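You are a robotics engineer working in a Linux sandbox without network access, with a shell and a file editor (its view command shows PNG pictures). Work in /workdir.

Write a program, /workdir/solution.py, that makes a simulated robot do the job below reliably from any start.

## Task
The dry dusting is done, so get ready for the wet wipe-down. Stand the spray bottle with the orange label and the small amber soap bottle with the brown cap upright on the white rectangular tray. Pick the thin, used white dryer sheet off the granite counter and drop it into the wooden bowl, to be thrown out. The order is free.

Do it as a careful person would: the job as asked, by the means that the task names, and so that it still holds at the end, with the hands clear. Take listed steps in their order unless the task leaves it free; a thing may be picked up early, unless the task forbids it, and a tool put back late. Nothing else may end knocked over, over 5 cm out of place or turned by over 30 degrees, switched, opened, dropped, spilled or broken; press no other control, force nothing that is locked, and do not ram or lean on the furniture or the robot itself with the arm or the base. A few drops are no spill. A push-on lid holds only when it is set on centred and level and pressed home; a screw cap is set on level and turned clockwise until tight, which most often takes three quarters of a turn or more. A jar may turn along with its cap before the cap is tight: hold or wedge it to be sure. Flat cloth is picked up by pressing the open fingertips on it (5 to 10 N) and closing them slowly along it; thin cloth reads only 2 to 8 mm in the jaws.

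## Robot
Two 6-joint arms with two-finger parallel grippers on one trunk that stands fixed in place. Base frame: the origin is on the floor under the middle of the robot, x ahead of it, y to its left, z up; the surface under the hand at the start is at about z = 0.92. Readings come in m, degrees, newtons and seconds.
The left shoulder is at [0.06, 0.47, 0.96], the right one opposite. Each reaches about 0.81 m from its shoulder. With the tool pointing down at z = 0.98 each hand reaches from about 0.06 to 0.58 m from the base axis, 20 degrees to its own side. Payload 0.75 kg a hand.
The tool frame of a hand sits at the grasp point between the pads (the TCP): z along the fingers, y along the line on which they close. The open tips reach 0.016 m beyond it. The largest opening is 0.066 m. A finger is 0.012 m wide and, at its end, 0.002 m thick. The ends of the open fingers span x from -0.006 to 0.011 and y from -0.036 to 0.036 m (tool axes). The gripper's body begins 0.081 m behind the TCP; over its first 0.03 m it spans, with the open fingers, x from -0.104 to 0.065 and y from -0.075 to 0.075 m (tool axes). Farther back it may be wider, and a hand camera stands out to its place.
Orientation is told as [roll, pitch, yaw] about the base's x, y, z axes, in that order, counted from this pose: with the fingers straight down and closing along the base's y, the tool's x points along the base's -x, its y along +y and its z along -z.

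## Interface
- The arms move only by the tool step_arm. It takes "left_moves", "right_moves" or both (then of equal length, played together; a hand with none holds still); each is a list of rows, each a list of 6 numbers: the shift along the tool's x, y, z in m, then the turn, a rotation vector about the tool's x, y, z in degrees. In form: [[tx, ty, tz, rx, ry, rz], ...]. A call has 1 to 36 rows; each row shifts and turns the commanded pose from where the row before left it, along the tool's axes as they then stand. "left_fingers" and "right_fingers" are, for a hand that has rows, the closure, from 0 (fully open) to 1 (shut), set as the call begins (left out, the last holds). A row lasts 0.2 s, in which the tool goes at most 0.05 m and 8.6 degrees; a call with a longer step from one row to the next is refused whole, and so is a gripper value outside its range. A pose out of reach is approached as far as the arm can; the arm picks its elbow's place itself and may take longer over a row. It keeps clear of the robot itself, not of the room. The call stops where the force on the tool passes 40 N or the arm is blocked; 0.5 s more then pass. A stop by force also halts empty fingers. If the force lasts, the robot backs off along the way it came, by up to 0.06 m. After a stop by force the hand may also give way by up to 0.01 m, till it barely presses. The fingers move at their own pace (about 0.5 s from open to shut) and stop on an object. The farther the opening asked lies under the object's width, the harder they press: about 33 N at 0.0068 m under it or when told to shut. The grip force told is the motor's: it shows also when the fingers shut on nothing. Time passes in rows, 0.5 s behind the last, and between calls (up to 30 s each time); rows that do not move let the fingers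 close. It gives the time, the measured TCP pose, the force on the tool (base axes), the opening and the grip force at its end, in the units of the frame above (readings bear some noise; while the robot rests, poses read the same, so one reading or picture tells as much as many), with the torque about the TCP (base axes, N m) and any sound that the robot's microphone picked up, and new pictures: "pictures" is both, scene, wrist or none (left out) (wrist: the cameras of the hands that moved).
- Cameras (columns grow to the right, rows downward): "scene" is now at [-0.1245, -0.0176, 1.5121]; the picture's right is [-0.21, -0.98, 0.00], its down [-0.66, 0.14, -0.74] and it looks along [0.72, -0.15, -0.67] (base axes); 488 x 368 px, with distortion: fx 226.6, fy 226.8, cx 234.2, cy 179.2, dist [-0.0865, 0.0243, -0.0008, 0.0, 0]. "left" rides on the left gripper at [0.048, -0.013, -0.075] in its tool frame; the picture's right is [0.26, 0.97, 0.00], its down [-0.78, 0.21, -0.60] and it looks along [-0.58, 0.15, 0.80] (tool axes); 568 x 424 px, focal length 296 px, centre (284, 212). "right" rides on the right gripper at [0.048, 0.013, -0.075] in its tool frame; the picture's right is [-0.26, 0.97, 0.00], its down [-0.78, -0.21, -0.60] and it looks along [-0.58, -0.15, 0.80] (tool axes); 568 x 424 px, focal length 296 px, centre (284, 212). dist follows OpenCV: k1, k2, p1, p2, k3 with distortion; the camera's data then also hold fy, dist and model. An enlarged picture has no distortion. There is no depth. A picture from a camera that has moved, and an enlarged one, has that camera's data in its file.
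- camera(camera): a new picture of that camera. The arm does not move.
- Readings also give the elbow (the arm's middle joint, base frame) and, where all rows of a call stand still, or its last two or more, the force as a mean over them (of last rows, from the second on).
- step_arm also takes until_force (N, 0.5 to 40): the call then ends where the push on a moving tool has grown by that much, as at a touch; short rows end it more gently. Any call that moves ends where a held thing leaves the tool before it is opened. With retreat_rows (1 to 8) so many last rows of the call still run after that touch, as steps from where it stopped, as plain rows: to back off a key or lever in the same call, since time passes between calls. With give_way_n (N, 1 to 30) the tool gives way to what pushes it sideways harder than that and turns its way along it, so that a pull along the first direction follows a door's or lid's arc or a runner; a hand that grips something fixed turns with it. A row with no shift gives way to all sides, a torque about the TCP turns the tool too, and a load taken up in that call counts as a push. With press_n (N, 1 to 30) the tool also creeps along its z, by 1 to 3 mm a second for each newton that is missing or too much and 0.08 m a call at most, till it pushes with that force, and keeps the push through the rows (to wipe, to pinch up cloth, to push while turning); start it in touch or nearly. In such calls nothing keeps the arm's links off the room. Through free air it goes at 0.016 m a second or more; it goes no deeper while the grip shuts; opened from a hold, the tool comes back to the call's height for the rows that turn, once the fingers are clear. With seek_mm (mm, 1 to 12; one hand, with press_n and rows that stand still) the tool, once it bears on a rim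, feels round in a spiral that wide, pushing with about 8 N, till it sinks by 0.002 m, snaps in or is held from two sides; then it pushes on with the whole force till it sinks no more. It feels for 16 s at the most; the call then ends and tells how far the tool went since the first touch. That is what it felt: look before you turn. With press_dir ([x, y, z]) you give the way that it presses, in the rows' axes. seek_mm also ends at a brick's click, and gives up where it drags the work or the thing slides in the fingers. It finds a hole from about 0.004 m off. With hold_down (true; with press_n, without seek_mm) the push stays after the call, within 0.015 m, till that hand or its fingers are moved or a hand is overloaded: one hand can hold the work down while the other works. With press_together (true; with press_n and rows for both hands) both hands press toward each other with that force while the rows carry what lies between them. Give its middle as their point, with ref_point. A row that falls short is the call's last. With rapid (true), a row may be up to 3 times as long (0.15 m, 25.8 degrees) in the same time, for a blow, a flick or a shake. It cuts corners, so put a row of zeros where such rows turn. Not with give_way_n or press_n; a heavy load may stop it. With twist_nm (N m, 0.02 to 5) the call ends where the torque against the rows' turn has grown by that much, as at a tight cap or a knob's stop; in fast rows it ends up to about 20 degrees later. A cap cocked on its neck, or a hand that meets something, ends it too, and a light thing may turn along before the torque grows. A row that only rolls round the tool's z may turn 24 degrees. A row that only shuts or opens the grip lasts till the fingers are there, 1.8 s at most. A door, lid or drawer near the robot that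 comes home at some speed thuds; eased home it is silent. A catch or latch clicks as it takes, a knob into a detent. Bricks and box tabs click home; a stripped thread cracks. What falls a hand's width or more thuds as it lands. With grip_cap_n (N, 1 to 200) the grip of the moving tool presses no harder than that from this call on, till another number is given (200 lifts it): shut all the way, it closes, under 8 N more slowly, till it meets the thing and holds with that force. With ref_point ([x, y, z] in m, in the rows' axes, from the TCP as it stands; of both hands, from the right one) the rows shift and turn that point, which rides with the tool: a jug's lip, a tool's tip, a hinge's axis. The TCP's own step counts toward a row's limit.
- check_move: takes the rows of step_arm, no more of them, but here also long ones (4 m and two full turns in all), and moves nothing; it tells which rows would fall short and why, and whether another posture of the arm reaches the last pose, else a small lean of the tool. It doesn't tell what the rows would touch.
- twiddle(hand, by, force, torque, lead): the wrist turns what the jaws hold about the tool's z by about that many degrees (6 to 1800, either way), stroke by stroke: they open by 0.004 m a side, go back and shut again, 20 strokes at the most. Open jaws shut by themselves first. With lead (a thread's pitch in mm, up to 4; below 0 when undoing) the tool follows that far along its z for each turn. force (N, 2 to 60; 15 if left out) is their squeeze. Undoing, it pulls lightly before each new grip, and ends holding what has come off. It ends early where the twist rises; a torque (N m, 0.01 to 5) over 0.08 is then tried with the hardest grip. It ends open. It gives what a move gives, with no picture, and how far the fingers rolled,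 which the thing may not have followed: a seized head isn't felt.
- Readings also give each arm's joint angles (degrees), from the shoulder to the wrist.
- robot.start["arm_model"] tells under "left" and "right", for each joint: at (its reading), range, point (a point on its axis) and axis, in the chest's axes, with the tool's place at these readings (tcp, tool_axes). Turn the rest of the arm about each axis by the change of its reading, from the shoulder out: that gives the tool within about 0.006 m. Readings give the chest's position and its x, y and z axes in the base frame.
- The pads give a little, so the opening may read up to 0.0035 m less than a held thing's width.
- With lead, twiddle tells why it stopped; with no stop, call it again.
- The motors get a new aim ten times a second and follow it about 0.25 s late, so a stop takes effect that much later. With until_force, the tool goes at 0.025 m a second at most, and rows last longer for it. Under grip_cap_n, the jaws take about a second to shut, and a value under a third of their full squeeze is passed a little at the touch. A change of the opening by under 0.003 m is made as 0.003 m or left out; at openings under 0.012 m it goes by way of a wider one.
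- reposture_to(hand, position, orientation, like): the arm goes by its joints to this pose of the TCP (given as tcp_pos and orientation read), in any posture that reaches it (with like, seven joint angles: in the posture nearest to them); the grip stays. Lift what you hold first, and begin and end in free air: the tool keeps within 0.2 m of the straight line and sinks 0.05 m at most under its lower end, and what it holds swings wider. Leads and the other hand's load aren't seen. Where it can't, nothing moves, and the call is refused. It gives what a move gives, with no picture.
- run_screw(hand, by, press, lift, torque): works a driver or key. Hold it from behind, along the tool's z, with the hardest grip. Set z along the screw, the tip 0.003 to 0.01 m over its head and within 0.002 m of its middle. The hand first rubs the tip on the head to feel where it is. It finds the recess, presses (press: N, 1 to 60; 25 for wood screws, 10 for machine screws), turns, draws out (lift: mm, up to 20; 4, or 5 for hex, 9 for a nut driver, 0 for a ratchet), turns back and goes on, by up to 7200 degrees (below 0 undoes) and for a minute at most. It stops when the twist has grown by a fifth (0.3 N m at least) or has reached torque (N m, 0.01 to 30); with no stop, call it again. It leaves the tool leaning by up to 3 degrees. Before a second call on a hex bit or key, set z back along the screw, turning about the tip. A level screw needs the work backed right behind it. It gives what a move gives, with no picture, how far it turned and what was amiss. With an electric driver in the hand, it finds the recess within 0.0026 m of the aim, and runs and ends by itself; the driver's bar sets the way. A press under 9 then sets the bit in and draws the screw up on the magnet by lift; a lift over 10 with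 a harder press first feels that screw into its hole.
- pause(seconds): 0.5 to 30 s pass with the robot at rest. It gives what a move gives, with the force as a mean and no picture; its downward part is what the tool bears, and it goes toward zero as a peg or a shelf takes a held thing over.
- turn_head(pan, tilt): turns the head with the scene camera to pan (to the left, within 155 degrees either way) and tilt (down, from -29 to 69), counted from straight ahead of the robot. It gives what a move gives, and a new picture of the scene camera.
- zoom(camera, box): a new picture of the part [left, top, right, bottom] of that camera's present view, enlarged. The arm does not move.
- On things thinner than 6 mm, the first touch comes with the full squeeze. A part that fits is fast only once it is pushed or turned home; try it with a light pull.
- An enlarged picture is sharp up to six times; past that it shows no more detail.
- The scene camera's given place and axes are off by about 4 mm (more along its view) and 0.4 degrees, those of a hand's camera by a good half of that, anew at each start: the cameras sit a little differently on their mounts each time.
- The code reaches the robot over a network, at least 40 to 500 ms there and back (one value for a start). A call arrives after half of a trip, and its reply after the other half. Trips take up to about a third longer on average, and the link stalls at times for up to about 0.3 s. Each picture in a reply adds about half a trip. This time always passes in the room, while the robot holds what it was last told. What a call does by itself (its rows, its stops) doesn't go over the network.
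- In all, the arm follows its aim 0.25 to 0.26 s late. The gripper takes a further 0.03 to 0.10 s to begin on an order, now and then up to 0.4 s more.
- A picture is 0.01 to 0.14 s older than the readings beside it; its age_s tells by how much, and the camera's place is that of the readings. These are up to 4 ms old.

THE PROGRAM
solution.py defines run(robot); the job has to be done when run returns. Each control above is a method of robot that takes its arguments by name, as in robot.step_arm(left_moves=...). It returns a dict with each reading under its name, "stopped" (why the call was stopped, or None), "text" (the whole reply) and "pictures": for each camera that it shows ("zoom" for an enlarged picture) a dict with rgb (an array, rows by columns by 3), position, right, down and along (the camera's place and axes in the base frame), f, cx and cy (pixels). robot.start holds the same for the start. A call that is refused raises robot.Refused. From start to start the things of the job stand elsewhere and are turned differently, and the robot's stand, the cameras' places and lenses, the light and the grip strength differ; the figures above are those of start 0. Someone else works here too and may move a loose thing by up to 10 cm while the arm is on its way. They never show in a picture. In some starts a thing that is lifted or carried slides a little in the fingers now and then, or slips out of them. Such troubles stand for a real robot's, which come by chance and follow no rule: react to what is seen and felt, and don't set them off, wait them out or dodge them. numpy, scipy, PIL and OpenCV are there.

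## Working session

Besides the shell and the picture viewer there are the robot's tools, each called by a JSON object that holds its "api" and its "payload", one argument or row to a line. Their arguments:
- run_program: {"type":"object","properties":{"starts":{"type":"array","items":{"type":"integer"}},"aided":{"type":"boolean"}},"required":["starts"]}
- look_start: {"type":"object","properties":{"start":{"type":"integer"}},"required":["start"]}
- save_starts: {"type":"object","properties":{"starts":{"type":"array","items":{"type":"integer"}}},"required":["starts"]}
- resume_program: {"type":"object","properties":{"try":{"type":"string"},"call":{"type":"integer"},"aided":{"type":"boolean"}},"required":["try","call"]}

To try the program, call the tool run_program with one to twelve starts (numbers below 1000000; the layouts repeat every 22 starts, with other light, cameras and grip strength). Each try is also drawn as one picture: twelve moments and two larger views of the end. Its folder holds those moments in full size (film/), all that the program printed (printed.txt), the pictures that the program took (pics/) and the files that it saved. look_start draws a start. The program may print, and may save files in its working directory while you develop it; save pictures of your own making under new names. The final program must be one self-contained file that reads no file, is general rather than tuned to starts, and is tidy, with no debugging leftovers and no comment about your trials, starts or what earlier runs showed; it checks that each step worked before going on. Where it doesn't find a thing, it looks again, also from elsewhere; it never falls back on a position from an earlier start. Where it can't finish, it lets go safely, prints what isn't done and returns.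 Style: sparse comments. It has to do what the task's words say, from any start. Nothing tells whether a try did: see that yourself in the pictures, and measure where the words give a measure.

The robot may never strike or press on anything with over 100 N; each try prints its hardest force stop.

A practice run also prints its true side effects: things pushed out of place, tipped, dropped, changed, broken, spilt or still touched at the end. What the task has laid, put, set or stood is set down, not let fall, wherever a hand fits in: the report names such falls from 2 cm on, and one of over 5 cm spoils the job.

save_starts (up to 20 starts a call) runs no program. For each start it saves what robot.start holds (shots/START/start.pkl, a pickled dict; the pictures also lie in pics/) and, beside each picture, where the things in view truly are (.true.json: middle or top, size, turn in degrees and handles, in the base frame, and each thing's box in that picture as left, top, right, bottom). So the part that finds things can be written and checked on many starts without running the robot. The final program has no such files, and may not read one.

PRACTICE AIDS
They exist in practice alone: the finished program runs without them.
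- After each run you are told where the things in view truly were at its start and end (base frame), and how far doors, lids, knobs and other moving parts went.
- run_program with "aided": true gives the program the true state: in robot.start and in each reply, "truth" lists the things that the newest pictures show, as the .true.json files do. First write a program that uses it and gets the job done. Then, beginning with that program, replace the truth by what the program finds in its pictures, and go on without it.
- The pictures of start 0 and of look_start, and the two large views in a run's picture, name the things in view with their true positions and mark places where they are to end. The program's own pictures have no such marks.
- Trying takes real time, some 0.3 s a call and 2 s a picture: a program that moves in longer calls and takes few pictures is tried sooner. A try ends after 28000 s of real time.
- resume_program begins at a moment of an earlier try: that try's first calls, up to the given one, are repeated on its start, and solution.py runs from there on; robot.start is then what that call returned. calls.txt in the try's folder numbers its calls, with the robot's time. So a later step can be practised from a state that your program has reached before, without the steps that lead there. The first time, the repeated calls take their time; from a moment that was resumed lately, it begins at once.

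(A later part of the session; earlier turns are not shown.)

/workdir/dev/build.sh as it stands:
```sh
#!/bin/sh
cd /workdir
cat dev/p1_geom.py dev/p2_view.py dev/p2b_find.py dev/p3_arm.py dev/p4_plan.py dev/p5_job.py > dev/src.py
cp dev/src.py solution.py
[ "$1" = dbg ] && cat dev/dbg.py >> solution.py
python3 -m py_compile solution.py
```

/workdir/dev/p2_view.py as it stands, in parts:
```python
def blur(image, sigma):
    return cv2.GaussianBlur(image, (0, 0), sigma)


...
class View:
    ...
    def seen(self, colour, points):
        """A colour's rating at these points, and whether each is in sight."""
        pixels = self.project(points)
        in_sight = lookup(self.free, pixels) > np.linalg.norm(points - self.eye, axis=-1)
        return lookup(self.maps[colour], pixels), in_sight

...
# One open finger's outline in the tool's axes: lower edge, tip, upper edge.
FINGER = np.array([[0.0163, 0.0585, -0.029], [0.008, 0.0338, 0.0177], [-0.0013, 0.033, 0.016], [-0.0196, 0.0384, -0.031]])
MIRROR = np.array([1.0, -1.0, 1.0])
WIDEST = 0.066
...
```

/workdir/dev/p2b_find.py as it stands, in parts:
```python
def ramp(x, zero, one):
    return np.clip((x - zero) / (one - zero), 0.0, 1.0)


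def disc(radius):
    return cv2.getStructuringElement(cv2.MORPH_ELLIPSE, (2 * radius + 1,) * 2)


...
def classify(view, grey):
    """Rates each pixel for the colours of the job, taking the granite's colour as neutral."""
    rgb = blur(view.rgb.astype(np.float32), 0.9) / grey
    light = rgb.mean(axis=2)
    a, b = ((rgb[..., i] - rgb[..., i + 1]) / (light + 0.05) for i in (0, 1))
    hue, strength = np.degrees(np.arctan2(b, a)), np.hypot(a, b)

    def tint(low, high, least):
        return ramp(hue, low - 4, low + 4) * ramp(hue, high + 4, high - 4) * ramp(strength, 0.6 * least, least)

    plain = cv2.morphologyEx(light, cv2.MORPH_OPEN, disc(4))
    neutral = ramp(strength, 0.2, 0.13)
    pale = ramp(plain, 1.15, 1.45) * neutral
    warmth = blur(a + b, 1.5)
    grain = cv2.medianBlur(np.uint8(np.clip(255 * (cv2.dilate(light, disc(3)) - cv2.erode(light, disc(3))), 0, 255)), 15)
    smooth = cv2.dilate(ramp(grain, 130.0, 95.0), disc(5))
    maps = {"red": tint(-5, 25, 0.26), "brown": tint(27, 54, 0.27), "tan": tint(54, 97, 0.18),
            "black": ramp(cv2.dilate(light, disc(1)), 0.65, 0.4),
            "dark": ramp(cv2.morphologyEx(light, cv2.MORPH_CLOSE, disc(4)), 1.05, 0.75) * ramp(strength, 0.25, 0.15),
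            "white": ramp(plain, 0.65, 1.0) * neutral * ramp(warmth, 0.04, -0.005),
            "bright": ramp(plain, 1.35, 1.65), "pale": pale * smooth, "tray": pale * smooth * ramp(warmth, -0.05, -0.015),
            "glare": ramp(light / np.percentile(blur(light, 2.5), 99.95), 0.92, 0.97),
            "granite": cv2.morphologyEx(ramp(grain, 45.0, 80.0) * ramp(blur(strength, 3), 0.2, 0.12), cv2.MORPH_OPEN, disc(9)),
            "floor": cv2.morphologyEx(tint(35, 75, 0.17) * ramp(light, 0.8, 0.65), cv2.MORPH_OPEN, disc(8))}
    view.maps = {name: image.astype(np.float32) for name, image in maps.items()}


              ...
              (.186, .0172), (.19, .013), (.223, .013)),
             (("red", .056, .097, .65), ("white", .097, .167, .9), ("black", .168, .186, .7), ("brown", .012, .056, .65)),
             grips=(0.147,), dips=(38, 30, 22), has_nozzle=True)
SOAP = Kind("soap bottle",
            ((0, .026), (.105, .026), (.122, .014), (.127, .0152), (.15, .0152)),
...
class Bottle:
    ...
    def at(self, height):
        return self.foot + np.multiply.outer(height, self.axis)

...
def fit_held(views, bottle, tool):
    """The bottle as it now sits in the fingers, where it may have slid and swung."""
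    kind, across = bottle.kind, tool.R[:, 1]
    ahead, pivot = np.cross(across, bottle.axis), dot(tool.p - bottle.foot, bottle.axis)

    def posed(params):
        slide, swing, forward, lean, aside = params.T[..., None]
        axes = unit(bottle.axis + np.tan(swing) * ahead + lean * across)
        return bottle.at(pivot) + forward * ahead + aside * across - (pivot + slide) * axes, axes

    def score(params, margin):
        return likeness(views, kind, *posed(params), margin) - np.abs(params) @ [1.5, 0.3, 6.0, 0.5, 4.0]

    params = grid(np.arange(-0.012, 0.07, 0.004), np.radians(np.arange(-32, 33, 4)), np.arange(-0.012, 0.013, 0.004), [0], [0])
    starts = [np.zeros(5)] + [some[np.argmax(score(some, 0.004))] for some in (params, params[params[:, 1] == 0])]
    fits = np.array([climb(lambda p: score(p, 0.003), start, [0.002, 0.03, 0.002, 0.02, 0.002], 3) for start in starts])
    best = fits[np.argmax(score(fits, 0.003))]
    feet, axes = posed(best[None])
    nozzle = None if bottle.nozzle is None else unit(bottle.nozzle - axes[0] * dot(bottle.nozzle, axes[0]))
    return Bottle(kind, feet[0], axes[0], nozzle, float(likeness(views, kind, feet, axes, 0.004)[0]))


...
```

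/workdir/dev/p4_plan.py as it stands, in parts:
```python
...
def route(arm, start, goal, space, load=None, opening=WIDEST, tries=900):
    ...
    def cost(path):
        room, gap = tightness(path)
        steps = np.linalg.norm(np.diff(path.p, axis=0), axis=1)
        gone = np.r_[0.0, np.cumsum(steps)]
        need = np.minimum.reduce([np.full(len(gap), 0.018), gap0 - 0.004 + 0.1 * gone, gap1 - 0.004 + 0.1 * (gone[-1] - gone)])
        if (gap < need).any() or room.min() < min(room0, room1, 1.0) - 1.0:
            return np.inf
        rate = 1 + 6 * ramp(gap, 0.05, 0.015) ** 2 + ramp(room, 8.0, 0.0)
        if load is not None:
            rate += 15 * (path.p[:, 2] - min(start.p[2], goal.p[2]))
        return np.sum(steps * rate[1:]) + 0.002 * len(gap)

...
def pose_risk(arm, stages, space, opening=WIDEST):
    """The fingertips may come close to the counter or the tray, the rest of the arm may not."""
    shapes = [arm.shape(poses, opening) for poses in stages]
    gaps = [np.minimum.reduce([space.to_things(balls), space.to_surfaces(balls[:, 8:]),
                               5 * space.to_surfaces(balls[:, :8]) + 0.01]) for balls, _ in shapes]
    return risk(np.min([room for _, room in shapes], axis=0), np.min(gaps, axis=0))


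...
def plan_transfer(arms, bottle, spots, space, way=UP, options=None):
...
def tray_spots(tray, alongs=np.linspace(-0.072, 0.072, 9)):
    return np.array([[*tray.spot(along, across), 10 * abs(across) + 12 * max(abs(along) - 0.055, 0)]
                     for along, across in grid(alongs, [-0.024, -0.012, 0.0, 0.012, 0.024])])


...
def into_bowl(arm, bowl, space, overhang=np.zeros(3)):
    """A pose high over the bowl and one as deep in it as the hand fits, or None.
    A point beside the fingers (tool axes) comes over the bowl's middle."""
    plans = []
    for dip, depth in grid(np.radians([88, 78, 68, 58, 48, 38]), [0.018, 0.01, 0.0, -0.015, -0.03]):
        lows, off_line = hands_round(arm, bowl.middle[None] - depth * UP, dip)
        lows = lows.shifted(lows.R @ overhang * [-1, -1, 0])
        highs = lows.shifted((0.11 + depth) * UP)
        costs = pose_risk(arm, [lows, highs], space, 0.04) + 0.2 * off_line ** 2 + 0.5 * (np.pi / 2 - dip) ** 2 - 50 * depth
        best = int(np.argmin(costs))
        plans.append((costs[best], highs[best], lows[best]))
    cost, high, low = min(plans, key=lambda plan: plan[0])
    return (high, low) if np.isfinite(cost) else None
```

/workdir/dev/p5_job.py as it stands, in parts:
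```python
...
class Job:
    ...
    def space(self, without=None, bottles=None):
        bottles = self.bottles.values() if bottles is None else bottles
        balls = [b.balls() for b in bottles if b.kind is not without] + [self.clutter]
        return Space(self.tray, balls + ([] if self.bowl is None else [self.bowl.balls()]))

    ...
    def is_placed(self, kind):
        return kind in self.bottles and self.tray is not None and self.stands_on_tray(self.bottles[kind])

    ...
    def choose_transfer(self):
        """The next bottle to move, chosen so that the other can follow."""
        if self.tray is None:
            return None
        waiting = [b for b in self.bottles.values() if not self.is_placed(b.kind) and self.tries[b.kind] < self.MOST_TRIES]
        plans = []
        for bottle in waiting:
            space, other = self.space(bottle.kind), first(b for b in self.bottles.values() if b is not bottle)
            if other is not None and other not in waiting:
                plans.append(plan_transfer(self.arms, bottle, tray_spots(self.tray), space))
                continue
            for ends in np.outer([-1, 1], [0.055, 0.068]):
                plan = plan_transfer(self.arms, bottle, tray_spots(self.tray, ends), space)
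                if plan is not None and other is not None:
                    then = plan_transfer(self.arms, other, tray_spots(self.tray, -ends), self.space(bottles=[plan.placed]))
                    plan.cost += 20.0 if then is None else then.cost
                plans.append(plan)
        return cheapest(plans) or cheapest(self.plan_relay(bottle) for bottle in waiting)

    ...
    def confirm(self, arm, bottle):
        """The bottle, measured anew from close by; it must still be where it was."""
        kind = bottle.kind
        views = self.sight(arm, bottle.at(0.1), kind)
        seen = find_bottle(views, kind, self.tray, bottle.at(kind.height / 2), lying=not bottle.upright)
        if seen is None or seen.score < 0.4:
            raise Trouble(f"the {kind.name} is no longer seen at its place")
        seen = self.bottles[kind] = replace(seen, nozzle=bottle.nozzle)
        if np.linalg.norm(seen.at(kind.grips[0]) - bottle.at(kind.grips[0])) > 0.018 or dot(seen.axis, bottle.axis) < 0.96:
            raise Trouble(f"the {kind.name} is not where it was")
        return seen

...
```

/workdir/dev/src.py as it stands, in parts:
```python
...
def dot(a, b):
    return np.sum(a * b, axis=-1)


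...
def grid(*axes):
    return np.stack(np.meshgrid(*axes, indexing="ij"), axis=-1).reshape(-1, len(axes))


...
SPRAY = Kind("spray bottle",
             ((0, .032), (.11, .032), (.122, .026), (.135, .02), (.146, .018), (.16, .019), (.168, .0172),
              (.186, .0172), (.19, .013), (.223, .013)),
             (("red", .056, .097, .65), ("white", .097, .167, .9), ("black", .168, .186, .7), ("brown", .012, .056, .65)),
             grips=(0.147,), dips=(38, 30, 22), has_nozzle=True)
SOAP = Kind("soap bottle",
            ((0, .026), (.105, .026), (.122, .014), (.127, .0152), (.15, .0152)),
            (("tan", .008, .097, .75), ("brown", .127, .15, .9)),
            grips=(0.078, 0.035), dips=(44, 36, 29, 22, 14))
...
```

```bash
cd /workdir/dev; python3 - <<'E'
def sub(f,a,b):
    s=open(f).read(); assert s.count(a)==1,(f,a,s.count(a)); open(f,'w').write(s.replace(a,b))
sub('p2_view.py','''FINGER = np.array([[0.0163, 0.0585, -0.029], [0.008, 0.0338, 0.0177], [-0.0013, 0.033, 0.016], [-0.0196, 0.0384, -0.031]])''',
'''FINGER = np.array([[0.0163, 0.0585, -0.029], [0.008, 0.0338, 0.0177],
                   [-0.0013, 0.033, 0.016], [-0.0196, 0.0384, -0.031]])''')
sub('p2b_find.py','''    grain = cv2.medianBlur(np.uint8(np.clip(255 * (cv2.dilate(light, disc(3)) - cv2.erode(light, disc(3))), 0, 255)), 15)
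''','''    spread = cv2.dilate(light, disc(3)) - cv2.erode(light, disc(3))
    grain = cv2.medianBlur(np.uint8(np.clip(255 * spread, 0, 255)), 15)
''')
sub('p2b_find.py','''    maps = {"red"''','''    speckled = ramp(grain, 45.0, 80.0) * ramp(blur(strength, 3), 0.2, 0.12)
    maps = {"red"''')
sub('p2b_find.py','''            "bright": ramp(plain, 1.35, 1.65), "pale": pale * smooth, "tray": pale * smooth * ramp(warmth, -0.05, -0.015),
''','''            "bright": ramp(plain, 1.35, 1.65), "pale": pale * smooth,
            "tray": pale * smooth * ramp(warmth, -0.05, -0.015),
''')
sub('p2b_find.py','''cv2.morphologyEx(ramp(grain, 45.0, 80.0) * ramp(blur(strength, 3), 0.2, 0.12), cv2.MORPH_OPEN, disc(9))''','''cv2.morphologyEx(speckled, cv2.MORPH_OPEN, disc(9))''')
sub('p2b_find.py','''             (("red", .056, .097, .65), ("white", .097, .167, .9), ("black", .168, .186, .7), ("brown", .012, .056, .65)),
''','''             (("red", .056, .097, .65), ("white", .097, .167, .9), ("black", .168, .186, .7),
              ("brown", .012, .056, .65)),
''')
sub('p2b_find.py','''    params = grid(np.arange(-0.012, 0.07, 0.004), np.radians(np.arange(-32, 33, 4)), np.arange(-0.012, 0.013, 0.004), [0], [0])
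''','''    params = grid(np.arange(-0.012, 0.07, 0.004), np.radians(np.arange(-32, 33, 4)),
                  np.arange(-0.012, 0.013, 0.004), [0], [0])
''')
sub('p4_plan.py','''        need = np.minimum.reduce([np.full(len(gap), 0.018), gap0 - 0.004 + 0.1 * gone, gap1 - 0.004 + 0.1 * (gone[-1] - gone)])
''','''        need = np.minimum(0.018, np.minimum(gap0 + 0.1 * gone, gap1 + 0.1 * (gone[-1] - gone)) - 0.004)
''')
sub('p4_plan.py','''        costs = pose_risk(arm, [lows, highs], space, 0.04) + 0.2 * off_line ** 2 + 0.5 * (np.pi / 2 - dip) ** 2 - 50 * depth
''','''        costs = (pose_risk(arm, [lows, highs], space, 0.04) + 0.2 * off_line ** 2
                 + 0.5 * (np.pi / 2 - dip) ** 2 - 50 * depth)
''')
sub('p5_job.py','''        waiting = [b for b in self.bottles.values() if not self.is_placed(b.kind) and self.tries[b.kind] < self.MOST_TRIES]
''','''        waiting = [b for b in self.bottles.values()
                   if not self.is_placed(b.kind) and self.tries[b.kind] < self.MOST_TRIES]
''')
sub('p5_job.py','''                    then = plan_transfer(self.arms, other, tray_spots(self.tray, -ends), self.space(bottles=[plan.placed]))
''','''                    after = self.space(bottles=[plan.placed])
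                    then = plan_transfer(self.arms, other, tray_spots(self.tray, -ends), after)
''')
sub('p5_job.py','''        if np.linalg.norm(seen.at(kind.grips[0]) - bottle.at(kind.grips[0])) > 0.018 or dot(seen.axis, bottle.axis) < 0.96:
''','''        shift = np.linalg.norm(seen.at(kind.grips[0]) - bottle.at(kind.grips[0]))
        if shift > 0.018 or dot(seen.axis, bottle.axis) < 0.96:
''')
E
./build.sh; awk 'length>120{print FILENAME": "FNR": "$0}' p*.py
```

```text
p5_job.py: 195:         return ([f"the {kind.name} is not seen standing on the tray" for kind in (SPRAY, SOAP) if not self.is_placed(kind)]
```

```bash
cd /workdir/dev; python3 - <<'E'
def sub(f,a,b):
    s=open(f).read(); assert s.count(a)==1,(f,a,s.count(a)); open(f,'w').write(s.replace(a,b))
sub('p5_job.py','''        return ([f"the {kind.name} is not seen standing on the tray" for kind in (SPRAY, SOAP) if not self.is_placed(kind)]
''','''        return ([f"the {k.name} is not seen standing on the tray" for k in (SPRAY, SOAP) if not self.is_placed(k)]
''')
E
./build.sh dbg; awk 'length>120{print FILENAME": "FNR": "$0}' p*.py
```

```text
(no output)
```

{"api": "run_program", "payload": {
  "starts": [57,58,59,60,61,62,63,64]
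}}

```text
start 57: the program ran to its end; ended at 143 s after 118 calls; force stops 0; side effects: none; picture: runs/014_start57/film.png
truly, at the start (base frame, m): surface spray bottle middle [0.34, -0.02, 1.011], turned 180.0 degrees; decor riser top [0.42, -0.15, 0.959], turned 0.0 degrees; soap bottle middle [0.549, 0.113, 0.99], turned -71.0 degrees; used dryer sheet middle [0.371, 0.146, 0.925], its own corners [[0.339, 0.032, 0.933], [0.43, 0.049, 0.92], [0.392, 0.227, 0.955], [0.411, 0.218, 0.932]], 62% lying open; wooden bowl middle [0.384, 0.437, 0.946], turned 89.0 degrees; surface spray head middle [0.346, -0.02, 1.039], turned 180.0 degrees; surface spray trigger middle [0.368, -0.02, 1.103], turned to -0.0 degrees (shut 0.0, open 17.0); surface spray nozzle middle [0.381, -0.02, 1.131], turned to -0.0 degrees (shut -90.0, open 0.0); decor riser middle [0.42, -0.15, 0.94], turned 0.0 degrees; flip lid middle [0.549, 0.113, 1.067], turned to -0.0 degrees (shut 0.0, open 150.0); cap middle [0.549, 0.113, 1.055], turned -71.0 degrees; window spray head middle [0.59, 0.417, 1.061], turned 4.0 degrees; window spray bottle middle [0.598, 0.418, 1.032], turned 4.0 degrees; degreaser spray head middle [0.674, 0.408, 1.058], turned 76.0 degrees; microfibre rag middle [0.664, 0.167, 0.927], its own corners [[0.737, 0.199, 0.933], [0.722, 0.224, 0.928], [0.729, 0.224, 0.923], [0.728, 0.211, 0.935]], 26% lying open; box flap middle [0.706, 0.328, 1.056], turned to -0.0 degrees (shut 0.0, open 170.0)
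truly, at the end (base frame, m): surface spray bottle middle [0.474, -0.149, 1.051], turned 162.0 degrees; decor riser top [0.42, -0.15, 0.959], turned 0.0 degrees; soap bottle middle [0.367, -0.15, 1.03], turned -111.0 degrees; used dryer sheet middle [0.384, 0.44, 0.941], its own corners [[0.39, 0.36, 0.95], [0.449, 0.396, 0.966], [0.382, 0.493, 0.968], [0.403, 0.49, 0.944]], 36% lying open; wooden bowl middle [0.384, 0.437, 0.946], turned 89.0 degrees; window spray nozzle middle [0.546, 0.414, 1.166], turned to -0.0 degrees (shut -90.0, open 0.0); window spray trigger middle [0.561, 0.415, 1.137], turned to -0.0 degrees (shut 0.0, open 17.0); flip lid middle [0.367, -0.15, 1.107], turned to -0.0 degrees (shut 0.0, open 150.0); window spray head middle [0.59, 0.417, 1.061], turned 4.0 degrees; cap middle [0.367, -0.15, 1.095], turned -111.0 degrees; surface spray head middle [0.479, -0.151, 1.079], turned 162.0 degrees; surface spray nozzle middle [0.512, -0.162, 1.171], turned to -0.0 degrees (shut -90.0, open 0.0); surface spray trigger middle [0.5, -0.158, 1.143], turned to -0.0 degrees (shut 0.0, open 17.0); countertop bin middle [0.565, -0.455, 0.995], turned 0.0 degrees; window spray bottle middle [0.598, 0.418, 1.032], turned 4.0 degrees; degreaser spray trigger middle [0.669, 0.387, 1.139], turned to -0.0 degrees (shut 0.0, open 17.0)
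truly, parts that move: surface spray trigger turns from 0 (shut) to 17 (open) degrees: -0 at the start, -0 to -0 on the way, -0 at the end; surface spray nozzle turns from -90 (shut) to 0 (open) degrees: -0 at the start, -0 to -0 on the way, -0 at the end; flip lid turns from 0 (shut) to 150 (open) degrees: -0 at the start, -0 to -0 on the way, -0 at the end; box flap turns from 0 (shut) to 170 (open) degrees: -0 at the start, -0 to -0 on the way, -0 at the end; window spray nozzle turns from -90 (shut) to 0 (open) degrees: -0 at the start, -0 to -0 on the way, -0 at the end; window spray trigger turns from 0 (shut) to 17 (open) degrees: -0 at the start, -0 to -0 on the way, -0 at the end; degreaser spray trigger turns from 0 (shut) to 17 (open) degrees: -0 at the start, -0 to -0 on the way, -0 at the end; degreaser spray nozzle turns from -90 (shut) to 0 (open) degrees: -90 at the start, -90 to -90 on the way, -90 at the end
the right hand takes the spray bottle
the left hand takes the soap bottle
the left hand takes the dryer sheet
done: both bottles stand on the tray and the dryer sheet is in the bowl

start 58: the program ran to its end; ended at 139 s after 118 calls; force stops 0; side effects: none; picture: runs/014_start58/film.png
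truly, at the start (base frame, m): surface spray bottle middle [0.34, -0.07, 1.011], turned 180.0 degrees; decor riser top [0.42, -0.2, 0.959], turned 0.0 degrees; soap bottle middle [0.543, 0.04, 0.99], turned -68.0 degrees; used dryer sheet middle [0.371, 0.096, 0.925], its own corners [[0.339, -0.018, 0.933], [0.43, -0.001, 0.92], [0.392, 0.177, 0.955], [0.411, 0.168, 0.932]], 62% lying open; wooden bowl middle [0.327, 0.349, 0.946], turned -146.0 degrees; surface spray head middle [0.346, -0.07, 1.039], turned 180.0 degrees; surface spray nozzle middle [0.381, -0.07, 1.131], turned to -0.0 degrees (shut -90.0, open 0.0); decor riser middle [0.42, -0.2, 0.94], turned 0.0 degrees; flip lid middle [0.543, 0.04, 1.067], turned to -0.0 degrees (shut 0.0, open 150.0); cap middle [0.543, 0.04, 1.055], turned -68.0 degrees; window spray head middle [0.59, 0.367, 1.061], turned 4.0 degrees; window spray bottle middle [0.598, 0.368, 1.032], turned 4.0 degrees
truly, at the end (base frame, m): surface spray bottle middle [0.475, -0.197, 1.051], turned 156.0 degrees; decor riser top [0.42, -0.2, 0.959], turned 0.0 degrees; soap bottle middle [0.365, -0.199, 1.03], turned -47.0 degrees; used dryer sheet middle [0.325, 0.352, 0.94], its own corners [[0.303, 0.275, 0.948], [0.372, 0.283, 0.952], [0.35, 0.408, 0.96], [0.368, 0.389, 0.939]], 37% lying open; wooden bowl middle [0.327, 0.349, 0.946], turned -146.0 degrees; flip lid middle [0.365, -0.199, 1.107], turned to -0.0 degrees (shut 0.0, open 150.0); cap middle [0.365, -0.199, 1.095], turned -47.0 degrees; window spray nozzle middle [0.546, 0.364, 1.166], turned to -0.0 degrees (shut -90.0, open 0.0); window spray trigger middle [0.561, 0.365, 1.137], turned to -0.0 degrees (shut 0.0, open 17.0); surface spray head middle [0.48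, -0.199, 1.079], turned 156.0 degrees; surface spray nozzle middle [0.512, -0.214, 1.171], turned to -0.0 degrees (shut -90.0, open 0.0); surface spray trigger middle [0.501, -0.209, 1.143], turned to -0.0 degrees (shut 0.0, open 17.0); window spray head middle [0.59, 0.367, 1.061], turned 4.0 degrees; countertop bin middle [0.565, -0.505, 0.995], turned 0.0 degrees; decor riser middle [0.42, -0.2, 0.94], turned 0.0 degrees; window spray bottle middle [0.598, 0.368, 1.032], turned 4.0 degrees
truly, parts that move: surface spray nozzle turns from -90 (shut) to 0 (open) degrees: -0 at the start, -0 to -0 on the way, -0 at the end; flip lid turns from 0 (shut) to 150 (open) degrees: -0 at the start, -0 to -0 on the way, -0 at the end; window spray trigger turns from 0 (shut) to 17 (open) degrees: -0 at the start, -0 to -0 on the way, -0 at the end; degreaser spray trigger turns from 0 (shut) to 17 (open) degrees: -0 at the start, -0 to -0 on the way, -0 at the end; window spray nozzle turns from -90 (shut) to 0 (open) degrees: -0 at the start, -0 to -0 on the way, -0 at the end; degreaser spray nozzle turns from -90 (shut) to 0 (open) degrees: -90 at the start, -90 to -90 on the way, -90 at the end; surface spray trigger turns from 0 (shut) to 17 (open) degrees: -0 at the start, -0 to -0 on the way, -0 at the end; box flap turns from 0 (shut) to 170 (open) degrees: -0 at the start, -0 to -0 on the way, -0 at the end
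the right hand takes the spray bottle
the right hand takes the soap bottle
the left hand takes the dryer sheet
done: both bottles stand on the tray and the dryer sheet is in the bowl

start 59: the program ran to its end; ended at 190 s after 114 calls; force stops 0; side effects: none; picture: runs/014_start59/film.png
truly, at the start (base frame, m): surface spray bottle middle [0.34, 0.03, 1.011], turned 180.0 degrees; decor riser top [0.42, -0.1, 0.959], turned 0.0 degrees; soap bottle middle [0.531, 0.058, 0.99], turned 115.0 degrees; used dryer sheet middle [0.371, 0.196, 0.925], its own corners [[0.339, 0.082, 0.933], [0.43, 0.099, 0.92], [0.392, 0.277, 0.955], [0.411, 0.268, 0.932]], 62% lying open; wooden bowl middle [0.406, 0.53, 0.946], turned 11.0 degrees; surface spray head middle [0.346, 0.03, 1.039], turned 180.0 degrees; countertop bin middle [0.565, -0.405, 0.995], turned 0.0 degrees; flip lid middle [0.531, 0.058, 1.067], turned to -0.0 degrees (shut 0.0, open 150.0); cap middle [0.531, 0.058, 1.055], turned 115.0 degrees; window spray trigger middle [0.561, 0.465, 1.137], turned to -0.0 degrees (shut 0.0, open 17.0); window spray head middle [0.59, 0.467, 1.061], turned 4.0 degrees; decor riser middle [0.42, -0.1, 0.94], turned 0.0 degrees; window spray bottle middle [0.598, 0.468, 1.032], turned 4.0 degrees
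truly, at the end (base frame, m): surface spray bottle middle [0.474, -0.102, 1.051], turned 169.0 degrees; decor riser top [0.42, -0.1, 0.959], turned 0.0 degrees; soap bottle middle [0.363, -0.101, 1.03], turned 101.0 degrees; used dryer sheet middle [0.406, 0.534, 0.942], its own corners [[0.432, 0.458, 0.942], [0.486, 0.509, 0.953], [0.394, 0.583, 0.971], [0.417, 0.584, 0.95]], 38% lying open; wooden bowl middle [0.406, 0.53, 0.946], turned 11.0 degrees; window spray nozzle middle [0.546, 0.464, 1.166], turned to -0.0 degrees (shut -90.0, open 0.0); window spray trigger middle [0.561, 0.465, 1.137], turned to -0.0 degrees (shut 0.0, open 17.0); window spray head middle [0.59, 0.467, 1.061], turned 4.0 degrees; flip lid middle [0.363, -0.101, 1.107], turned to -0.0 degrees (shut 0.0, open 150.0); cap middle [0.363, -0.101, 1.095], turned 101.0 degrees; surface spray head middle [0.48, -0.103, 1.079], turned 169.0 degrees; countertop bin middle [0.565, -0.405, 0.995], turned 0.0 degrees; surface spray nozzle middle [0.514, -0.11, 1.171], turned to -0.0 degrees (shut -90.0, open 0.0); window spray bottle middle [0.598, 0.468, 1.032], turned 4.0 degrees; surface spray trigger middle [0.502, -0.107, 1.143], turned to -0.0 degrees (shut 0.0, open 17.0); degreaser spray trigger middle [0.669, 0.437, 1.139], turned to -0.0 degrees (shut 0.0, open 17.0)
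truly, parts that move: flip lid turns from 0 (shut) to 150 (open) degrees: -0 at the start, -0 to -0 on the way, -0 at the end; window spray trigger turns from 0 (shut) to 17 (open) degrees: -0 at the start, -0 to -0 on the way, -0 at the end; degreaser spray trigger turns from 0 (shut) to 17 (open) degrees: -0 at the start, -0 to -0 on the way, -0 at the end; window spray nozzle turns from -90 (shut) to 0 (open) degrees: -0 at the start, -0 to -0 on the way, -0 at the end; degreaser spray nozzle turns from -90 (shut) to 0 (open) degrees: -90 at the start, -90 to -90 on the way, -90 at the end; surface spray nozzle turns from -90 (shut) to 0 (open) degrees: -0 at the start, -0 to -0 on the way, -0 at the end; surface spray trigger turns from 0 (shut) to 17 (open) degrees: -0 at the start, -0 to -0 on the way, -0 at the end; box flap turns from 0 (shut) to 170 (open) degrees: -0 at the start, -0 to -0 on the way, -0 at the end
the right hand takes the spray bottle
the left hand takes the soap bottle
the left hand takes the dryer sheet
done: both bottles stand on the tray and the dryer sheet is in the bowl

start 60: the program ran to its end; ended at 257 s after 183 calls; force stops 0; side effects: none; picture: runs/014_start60/film.png
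truly, at the start (base frame, m): surface spray bottle middle [0.44, -0.17, 1.011], turned 180.0 degrees; decor riser top [0.52, -0.3, 0.959], turned 0.0 degrees; soap bottle middle [0.636, -0.149, 0.99], turned -42.0 degrees; used dryer sheet middle [0.471, -0.004, 0.925], its own corners [[0.439, -0.118, 0.933], [0.53, -0.101, 0.92], [0.492, 0.077, 0.955], [0.511, 0.068, 0.932]], 62% lying open; wooden bowl middle [0.448, 0.296, 0.946], turned -59.0 degrees; surface spray head middle [0.446, -0.17, 1.039], turned 180.0 degrees; surface spray nozzle middle [0.481, -0.17, 1.131], turned to -0.0 degrees (shut -90.0, open 0.0); decor riser middle [0.52, -0.3, 0.94], turned 0.0 degrees; flip lid middle [0.636, -0.149, 1.067], turned to -0.0 degrees (shut 0.0, open 150.0); cap middle [0.636, -0.149, 1.055], turned -42.0 degrees; window spray trigger middle [0.661, 0.265, 1.137], turned to -0.0 degrees (shut 0.0, open 17.0); window spray head middle [0.69, 0.267, 1.061], turned 4.0 degrees
truly, at the end (base frame, m): surface spray bottle middle [0.466, -0.302, 1.051], turned -155.0 degrees; soap bottle middle [0.576, -0.301, 1.03], turned -90.0 degrees; used dryer sheet middle [0.443, 0.305, 0.942], its own corners [[0.448, 0.224, 0.956], [0.52, 0.281, 0.951], [0.452, 0.342, 0.975], [0.47, 0.337, 0.953]], 37% lying open; wooden bowl middle [0.448, 0.296, 0.946], turned -59.0 degrees; surface spray head middle [0.471, -0.3, 1.079], turned -155.0 degrees; surface spray trigger middle [0.491, -0.29, 1.143], turned to -0.0 degrees (shut 0.0, open 17.0); flip lid middle [0.575, -0.301, 1.107], turned to -0.0 degrees (shut 0.0, open 150.0); cap middle [0.576, -0.301, 1.095], turned -90.0 degrees; decor riser middle [0.52, -0.3, 0.94], turned 0.0 degrees; window spray nozzle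 middle [0.646, 0.264, 1.166], turned to -0.0 degrees (shut -90.0, open 0.0)
truly, parts that move: surface spray nozzle turns from -90 (shut) to 0 (open) degrees: -0 at the start, -0 to -0 on the way, -0 at the end; flip lid turns from 0 (shut) to 150 (open) degrees: -0 at the start, -0 to -0 on the way, -0 at the end; window spray trigger turns from 0 (shut) to 17 (open) degrees: -0 at the start, -0 to -0 on the way, -0 at the end; window spray nozzle turns from -90 (shut) to 0 (open) degrees: -0 at the start, -0 to -0 on the way, -0 at the end; surface spray trigger turns from 0 (shut) to 17 (open) degrees: -0 at the start, -0 to -0 on the way, -0 at the end; box flap turns from 0 (shut) to 170 (open) degrees: -0 at the start, -0 to -0 on the way, -0 at the end; degreaser spray trigger turns from 0 (shut) to 17 (open) degrees: -0 at the start, -0 to -0 on the way, -0 at the end; refill spray trigger turns from 0 (shut) to 17 (open) degrees: -0 at the start, -0 to -0 on the way, -0 at the end
the right hand takes the soap bottle
the right hand takes the spray bottle
the right arm was stopped: stopped in row 8 (right hand): the held thing left the tool; the commanded pose is now the measured one
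the right hand takes the spray bottle
the right arm was stopped: stopped in row 7 (right hand): the held thing left the tool; the commanded pose is now the measured one
the right hand takes the spray bottle
the left hand takes the dryer sheet
done: both bottles stand on the tray and the dryer sheet is in the bowl

start 61: the program ran to its end; ended at 140 s after 118 calls; force stops 0; side effects: none; picture: runs/014_start61/film.png
truly, at the start (base frame, m): surface spray bottle middle [0.44, -0.17, 1.011], turned 180.0 degrees; decor riser top [0.52, -0.3, 0.959], turned 0.0 degrees; soap bottle middle [0.642, -0.094, 0.99], turned -174.0 degrees; used dryer sheet middle [0.471, -0.004, 0.925], its own corners [[0.439, -0.118, 0.933], [0.53, -0.101, 0.92], [0.492, 0.077, 0.955], [0.511, 0.068, 0.932]], 62% lying open; wooden bowl middle [0.479, 0.34, 0.946], turned -88.0 degrees; surface spray head middle [0.446, -0.17, 1.039], turned 180.0 degrees; surface spray nozzle middle [0.481, -0.17, 1.131], turned to -0.0 degrees (shut -90.0, open 0.0); decor riser middle [0.52, -0.3, 0.94], turned 0.0 degrees; flip lid middle [0.642, -0.094, 1.067], turned to -0.0 degrees (shut 0.0, open 150.0); cap middle [0.642, -0.094, 1.055], turned -174.0 degrees
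truly, at the end (base frame, m): surface spray bottle middle [0.578, -0.295, 1.051], turned 158.0 degrees; decor riser top [0.52, -0.3, 0.959], turned 0.0 degrees; soap bottle middle [0.465, -0.299, 1.03], turned 173.0 degrees; used dryer sheet middle [0.463, 0.347, 0.944], its own corners [[0.481, 0.264, 0.938], [0.541, 0.312, 0.931], [0.469, 0.387, 0.973], [0.474, 0.395, 0.952]], 38% lying open; wooden bowl middle [0.479, 0.34, 0.946], turned -88.0 degrees; flip lid middle [0.465, -0.299, 1.107], turned to -0.0 degrees (shut 0.0, open 150.0); cap middle [0.465, -0.299, 1.095], turned 173.0 degrees; surface spray head middle [0.584, -0.298, 1.079], turned 158.0 degrees; surface spray trigger middle [0.604, -0.306, 1.143], turned to -0.0 degrees (shut 0.0, open 17.0); surface spray nozzle middle [0.616, -0.311, 1.171], turned to -0.0 degrees (shut -90.0, open 0.0); decor riser middle [0.52, -0.3, 0.94], turned 0.0 degrees; window spray nozzle middle [0.646, 0.264, 1.166], turned to -0.0 degrees (shut -90.0, open 0.0)
truly, parts that move: surface spray nozzle turns from -90 (shut) to 0 (open) degrees: -0 at the start, -0 to -0 on the way, -0 at the end; flip lid turns from 0 (shut) to 150 (open) degrees: -0 at the start, -0 to -0 on the way, -0 at the end; window spray nozzle turns from -90 (shut) to 0 (open) degrees: -0 at the start, -0 to -0 on the way, -0 at the end; surface spray trigger turns from 0 (shut) to 17 (open) degrees: -0 at the start, -0 to -0 on the way, -0 at the end; box flap turns from 0 (shut) to 170 (open) degrees: -0 at the start, -0 to -0 on the way, -0 at the end; window spray trigger turns from 0 (shut) to 17 (open) degrees: -0 at the start, -0 to -0 on the way, -0 at the end; degreaser spray trigger turns from 0 (shut) to 17 (open) degrees: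 -0 at the start, -0 to -0 on the way, -0 at the end
the right hand takes the spray bottle
the right hand takes the soap bottle
the left hand takes the dryer sheet
done: both bottles stand on the tray and the dryer sheet is in the bowl

start 62: the program ran to its end; ended at 166 s after 123 calls; force stops 0; side effects: none; picture: runs/014_start62/film.png
truly, at the start (base frame, m): surface spray bottle middle [0.39, -0.22, 1.011], turned 180.0 degrees; decor riser top [0.47, -0.35, 0.959], turned 0.0 degrees; soap bottle middle [0.663, -0.164, 0.99], turned 148.0 degrees; used dryer sheet middle [0.421, -0.054, 0.925], its own corners [[0.389, -0.168, 0.933], [0.48, -0.151, 0.92], [0.442, 0.027, 0.955], [0.461, 0.018, 0.932]], 62% lying open; wooden bowl middle [0.386, 0.281, 0.946], turned 3.0 degrees; surface spray head middle [0.396, -0.22, 1.039], turned 180.0 degrees; surface spray trigger middle [0.418, -0.22, 1.103], turned to -0.0 degrees (shut 0.0, open 17.0); surface spray nozzle middle [0.431, -0.22, 1.131], turned to -0.0 degrees (shut -90.0, open 0.0); decor riser middle [0.47, -0.35, 0.94], turned 0.0 degrees; flip lid middle [0.663, -0.164, 1.067], turned to -0.0 degrees (shut 0.0, open 150.0); cap middle [0.663, -0.164, 1.055], turned 148.0 degrees; window spray trigger middle [0.611, 0.215, 1.137], turned to -0.0 degrees (shut 0.0, open 17.0); window spray head middle [0.64, 0.217, 1.061], turned 4.0 degrees
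truly, at the end (base frame, m): surface spray bottle middle [0.413, -0.347, 1.051], turned 156.0 degrees; soap bottle middle [0.523, -0.349, 1.03], turned 128.0 degrees; used dryer sheet middle [0.384, 0.297, 0.946], its own corners [[0.394, 0.213, 0.937], [0.447, 0.268, 0.968], [0.393, 0.332, 0.984], [0.413, 0.324, 0.964]], 34% lying open; wooden bowl middle [0.386, 0.281, 0.946], turned 3.0 degrees; surface spray head middle [0.418, -0.35, 1.079], turned 156.0 degrees; surface spray nozzle middle [0.45, -0.364, 1.171], turned to -0.0 degrees (shut -90.0, open 0.0); surface spray trigger middle [0.439, -0.359, 1.143], turned to -0.0 degrees (shut 0.0, open 17.0); flip lid middle [0.523, -0.349, 1.107], turned to -0.0 degrees (shut 0.0, open 150.0); cap middle [0.523, -0.349, 1.095], turned 128.0 degrees; decor riser middle [0.47, -0.35, 0.94], turned 0.0 degrees; window spray nozzle middle [0.596, 0.214, 1.166], turned to -0.0 degrees (shut -90.0, open 0.0); window spray trigger middle [0.611, 0.215, 1.137], turned to -0.0 degrees (shut 0.0, open 17.0)
truly, parts that move: surface spray trigger turns from 0 (shut) to 17 (open) degrees: -0 at the start, -0 to -0 on the way, -0 at the end; surface spray nozzle turns from -90 (shut) to 0 (open) degrees: -0 at the start, -0 to -0 on the way, -0 at the end; flip lid turns from 0 (shut) to 150 (open) degrees: -0 at the start, -0 to -0 on the way, -0 at the end; window spray trigger turns from 0 (shut) to 17 (open) degrees: -0 at the start, -0 to -0 on the way, -0 at the end; window spray nozzle turns from -90 (shut) to 0 (open) degrees: -0 at the start, -0 to -0 on the way, -0 at the end; box flap turns from 0 (shut) to 170 (open) degrees: -0 at the start, -0 to -0 on the way, -0 at the end; degreaser spray trigger turns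 from 0 (shut) to 17 (open) degrees: -0 at the start, -0 to -0 on the way, -0 at the end
the right hand takes the soap bottle
the right hand takes the spray bottle
the left hand takes the dryer sheet
done: both bottles stand on the tray and the dryer sheet is in the bowl

start 63: the program ran to its end; ended at 135 s after 115 calls; force stops 0; side effects: none; picture: runs/014_start63/film.png
truly, at the start (base frame, m): surface spray bottle middle [0.34, 0.03, 1.011], turned 180.0 degrees; decor riser top [0.42, -0.1, 0.959], turned 0.0 degrees; soap bottle middle [0.516, 0.095, 0.99], turned -90.0 degrees; used dryer sheet middle [0.371, 0.196, 0.925], its own corners [[0.339, 0.082, 0.933], [0.43, 0.099, 0.92], [0.392, 0.277, 0.955], [0.411, 0.268, 0.932]], 62% lying open; wooden bowl middle [0.352, 0.459, 0.946], turned 178.0 degrees; surface spray head middle [0.346, 0.03, 1.039], turned 180.0 degrees; flip lid middle [0.516, 0.095, 1.067], turned to -0.0 degrees (shut 0.0, open 150.0); cap middle [0.516, 0.095, 1.055], turned -90.0 degrees; countertop bin middle [0.565, -0.405, 0.995], turned 0.0 degrees; decor riser middle [0.42, -0.1, 0.94], turned 0.0 degrees; window spray bottle middle [0.598, 0.468, 1.032], turned 4.0 degrees; microfibre rag middle [0.664, 0.217, 0.927], its own corners [[0.737, 0.249, 0.933], [0.722, 0.274, 0.928], [0.729, 0.274, 0.923], [0.728, 0.261, 0.935]], 26% lying open
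truly, at the end (base frame, m): surface spray bottle middle [0.475, -0.101, 1.051], turned 174.0 degrees; decor riser top [0.42, -0.1, 0.959], turned 0.0 degrees; soap bottle middle [0.366, -0.105, 1.03], turned -107.0 degrees; used dryer sheet middle [0.35, 0.461, 0.942], its own corners [[0.362, 0.386, 0.943], [0.42, 0.417, 0.95], [0.345, 0.515, 0.964], [0.372, 0.507, 0.949]], 36% lying open; wooden bowl middle [0.352, 0.459, 0.946], turned 178.0 degrees; window spray nozzle middle [0.546, 0.464, 1.166], turned to -0.0 degrees (shut -90.0, open 0.0); window spray trigger middle [0.561, 0.465, 1.137], turned to -0.0 degrees (shut 0.0, open 17.0); window spray head middle [0.59, 0.467, 1.061], turned 4.0 degrees; flip lid middle [0.365, -0.105, 1.107], turned to -0.0 degrees (shut 0.0, open 150.0); cap middle [0.366, -0.105, 1.095], turned -107.0 degrees; countertop bin middle [0.565, -0.405, 0.995], turned 0.0 degrees; window spray bottle middle [0.598, 0.468, 1.032], turned 4.0 degrees; surface spray head middle [0.481, -0.101, 1.079], turned 175.0 degrees; degreaser spray trigger middle [0.669, 0.437, 1.139], turned to -0.0 degrees (shut 0.0, open 17.0); degreaser spray head middle [0.674, 0.458, 1.058], turned 76.0 degrees
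truly, parts that move: flip lid turns from 0 (shut) to 150 (open) degrees: -0 at the start, -0 to -0 on the way, -0 at the end; window spray nozzle turns from -90 (shut) to 0 (open) degrees: -0 at the start, -0 to -0 on the way, -0 at the end; window spray trigger turns from 0 (shut) to 17 (open) degrees: -0 at the start, -0 to -0 on the way, -0 at the end; degreaser spray trigger turns from 0 (shut) to 17 (open) degrees: -0 at the start, -0 to -0 on the way, -0 at the end; degreaser spray nozzle turns from -90 (shut) to 0 (open) degrees: -90 at the start, -90 to -90 on the way, -90 at the end; surface spray nozzle turns from -90 (shut) to 0 (open) degrees: -0 at the start, -0 to -0 on the way, -0 at the end; surface spray trigger turns from 0 (shut) to 17 (open) degrees: -0 at the start, -0 to -0 on the way, -0 at the end; box flap turns from 0 (shut) to 170 (open) degrees: -0 at the start, -0 to -0 on the way, -0 at the end
the right hand takes the spray bottle
the left hand takes the soap bottle
the left hand takes the dryer sheet
done: both bottles stand on the tray and the dryer sheet is in the bowl

start 64: the program ran to its end; ended at 165 s after 114 calls; force stops 0; side effects: none; picture: runs/014_start64/film.png
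truly, at the start (base frame, m): surface spray bottle middle [0.34, 0.03, 1.011], turned 180.0 degrees; decor riser top [0.42, -0.1, 0.959], turned 0.0 degrees; soap bottle middle [0.49, 0.065, 0.99], turned -103.0 degrees; used dryer sheet middle [0.371, 0.196, 0.925], its own corners [[0.339, 0.082, 0.933], [0.43, 0.099, 0.92], [0.392, 0.277, 0.955], [0.411, 0.268, 0.932]], 62% lying open; wooden bowl middle [0.412, 0.491, 0.946], turned -6.0 degrees; surface spray head middle [0.346, 0.03, 1.039], turned 180.0 degrees; flip lid middle [0.49, 0.065, 1.067], turned to -0.0 degrees (shut 0.0, open 150.0); cap middle [0.49, 0.065, 1.055], turned -103.0 degrees; countertop bin middle [0.565, -0.405, 0.995], turned 0.0 degrees; decor riser middle [0.42, -0.1, 0.94], turned 0.0 degrees; window spray bottle middle [0.598, 0.468, 1.032], turned 4.0 degrees; microfibre rag middle [0.664, 0.217, 0.927], its own corners [[0.737, 0.249, 0.933], [0.722, 0.274, 0.928], [0.729, 0.274, 0.923], [0.728, 0.261, 0.935]], 26% lying open
truly, at the end (base frame, m): surface spray bottle middle [0.475, -0.098, 1.051], turned 175.0 degrees; decor riser top [0.42, -0.1, 0.959], turned 0.0 degrees; soap bottle middle [0.367, -0.103, 1.03], turned -117.0 degrees; used dryer sheet middle [0.41, 0.493, 0.938], its own corners [[0.449, 0.42, 0.952], [0.494, 0.479, 0.955], [0.389, 0.539, 0.961], [0.407, 0.545, 0.944]], 38% lying open; wooden bowl middle [0.412, 0.491, 0.946], turned -6.0 degrees; window spray nozzle middle [0.546, 0.464, 1.166], turned to -0.0 degrees (shut -90.0, open 0.0); window spray trigger middle [0.561, 0.465, 1.137], turned to -0.0 degrees (shut 0.0, open 17.0); window spray head middle [0.59, 0.467, 1.061], turned 4.0 degrees; flip lid middle [0.367, -0.102, 1.107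], turned to -0.0 degrees (shut 0.0, open 150.0); cap middle [0.367, -0.103, 1.095], turned -117.0 degrees; countertop bin middle [0.565, -0.405, 0.995], turned 0.0 degrees; window spray bottle middle [0.598, 0.468, 1.032], turned 4.0 degrees; surface spray head middle [0.48, -0.098, 1.079], turned 175.0 degrees; degreaser spray trigger middle [0.669, 0.437, 1.139], turned to -0.0 degrees (shut 0.0, open 17.0); degreaser spray head middle [0.674, 0.458, 1.058], turned 76.0 degrees
truly, parts that move: flip lid turns from 0 (shut) to 150 (open) degrees: -0 at the start, -0 to -0 on the way, -0 at the end; window spray nozzle turns from -90 (shut) to 0 (open) degrees: -0 at the start, -0 to -0 on the way, -0 at the end; window spray trigger turns from 0 (shut) to 17 (open) degrees: -0 at the start, -0 to -0 on the way, -0 at the end; degreaser spray trigger turns from 0 (shut) to 17 (open) degrees: -0 at the start, -0 to -0 on the way, -0 at the end; degreaser spray nozzle turns from -90 (shut) to 0 (open) degrees: -90 at the start, -90 to -90 on the way, -90 at the end; surface spray nozzle turns from -90 (shut) to 0 (open) degrees: -0 at the start, -0 to -0 on the way, -0 at the end; surface spray trigger turns from 0 (shut) to 17 (open) degrees: -0 at the start, -0 to -0 on the way, -0 at the end; box flap turns from 0 (shut) to 170 (open) degrees: -0 at the start, -0 to -0 on the way, -0 at the end
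the right hand takes the spray bottle
the left hand takes the soap bottle
the left hand takes the dryer sheet
done: both bottles stand on the tray and the dryer sheet is in the bowl
```

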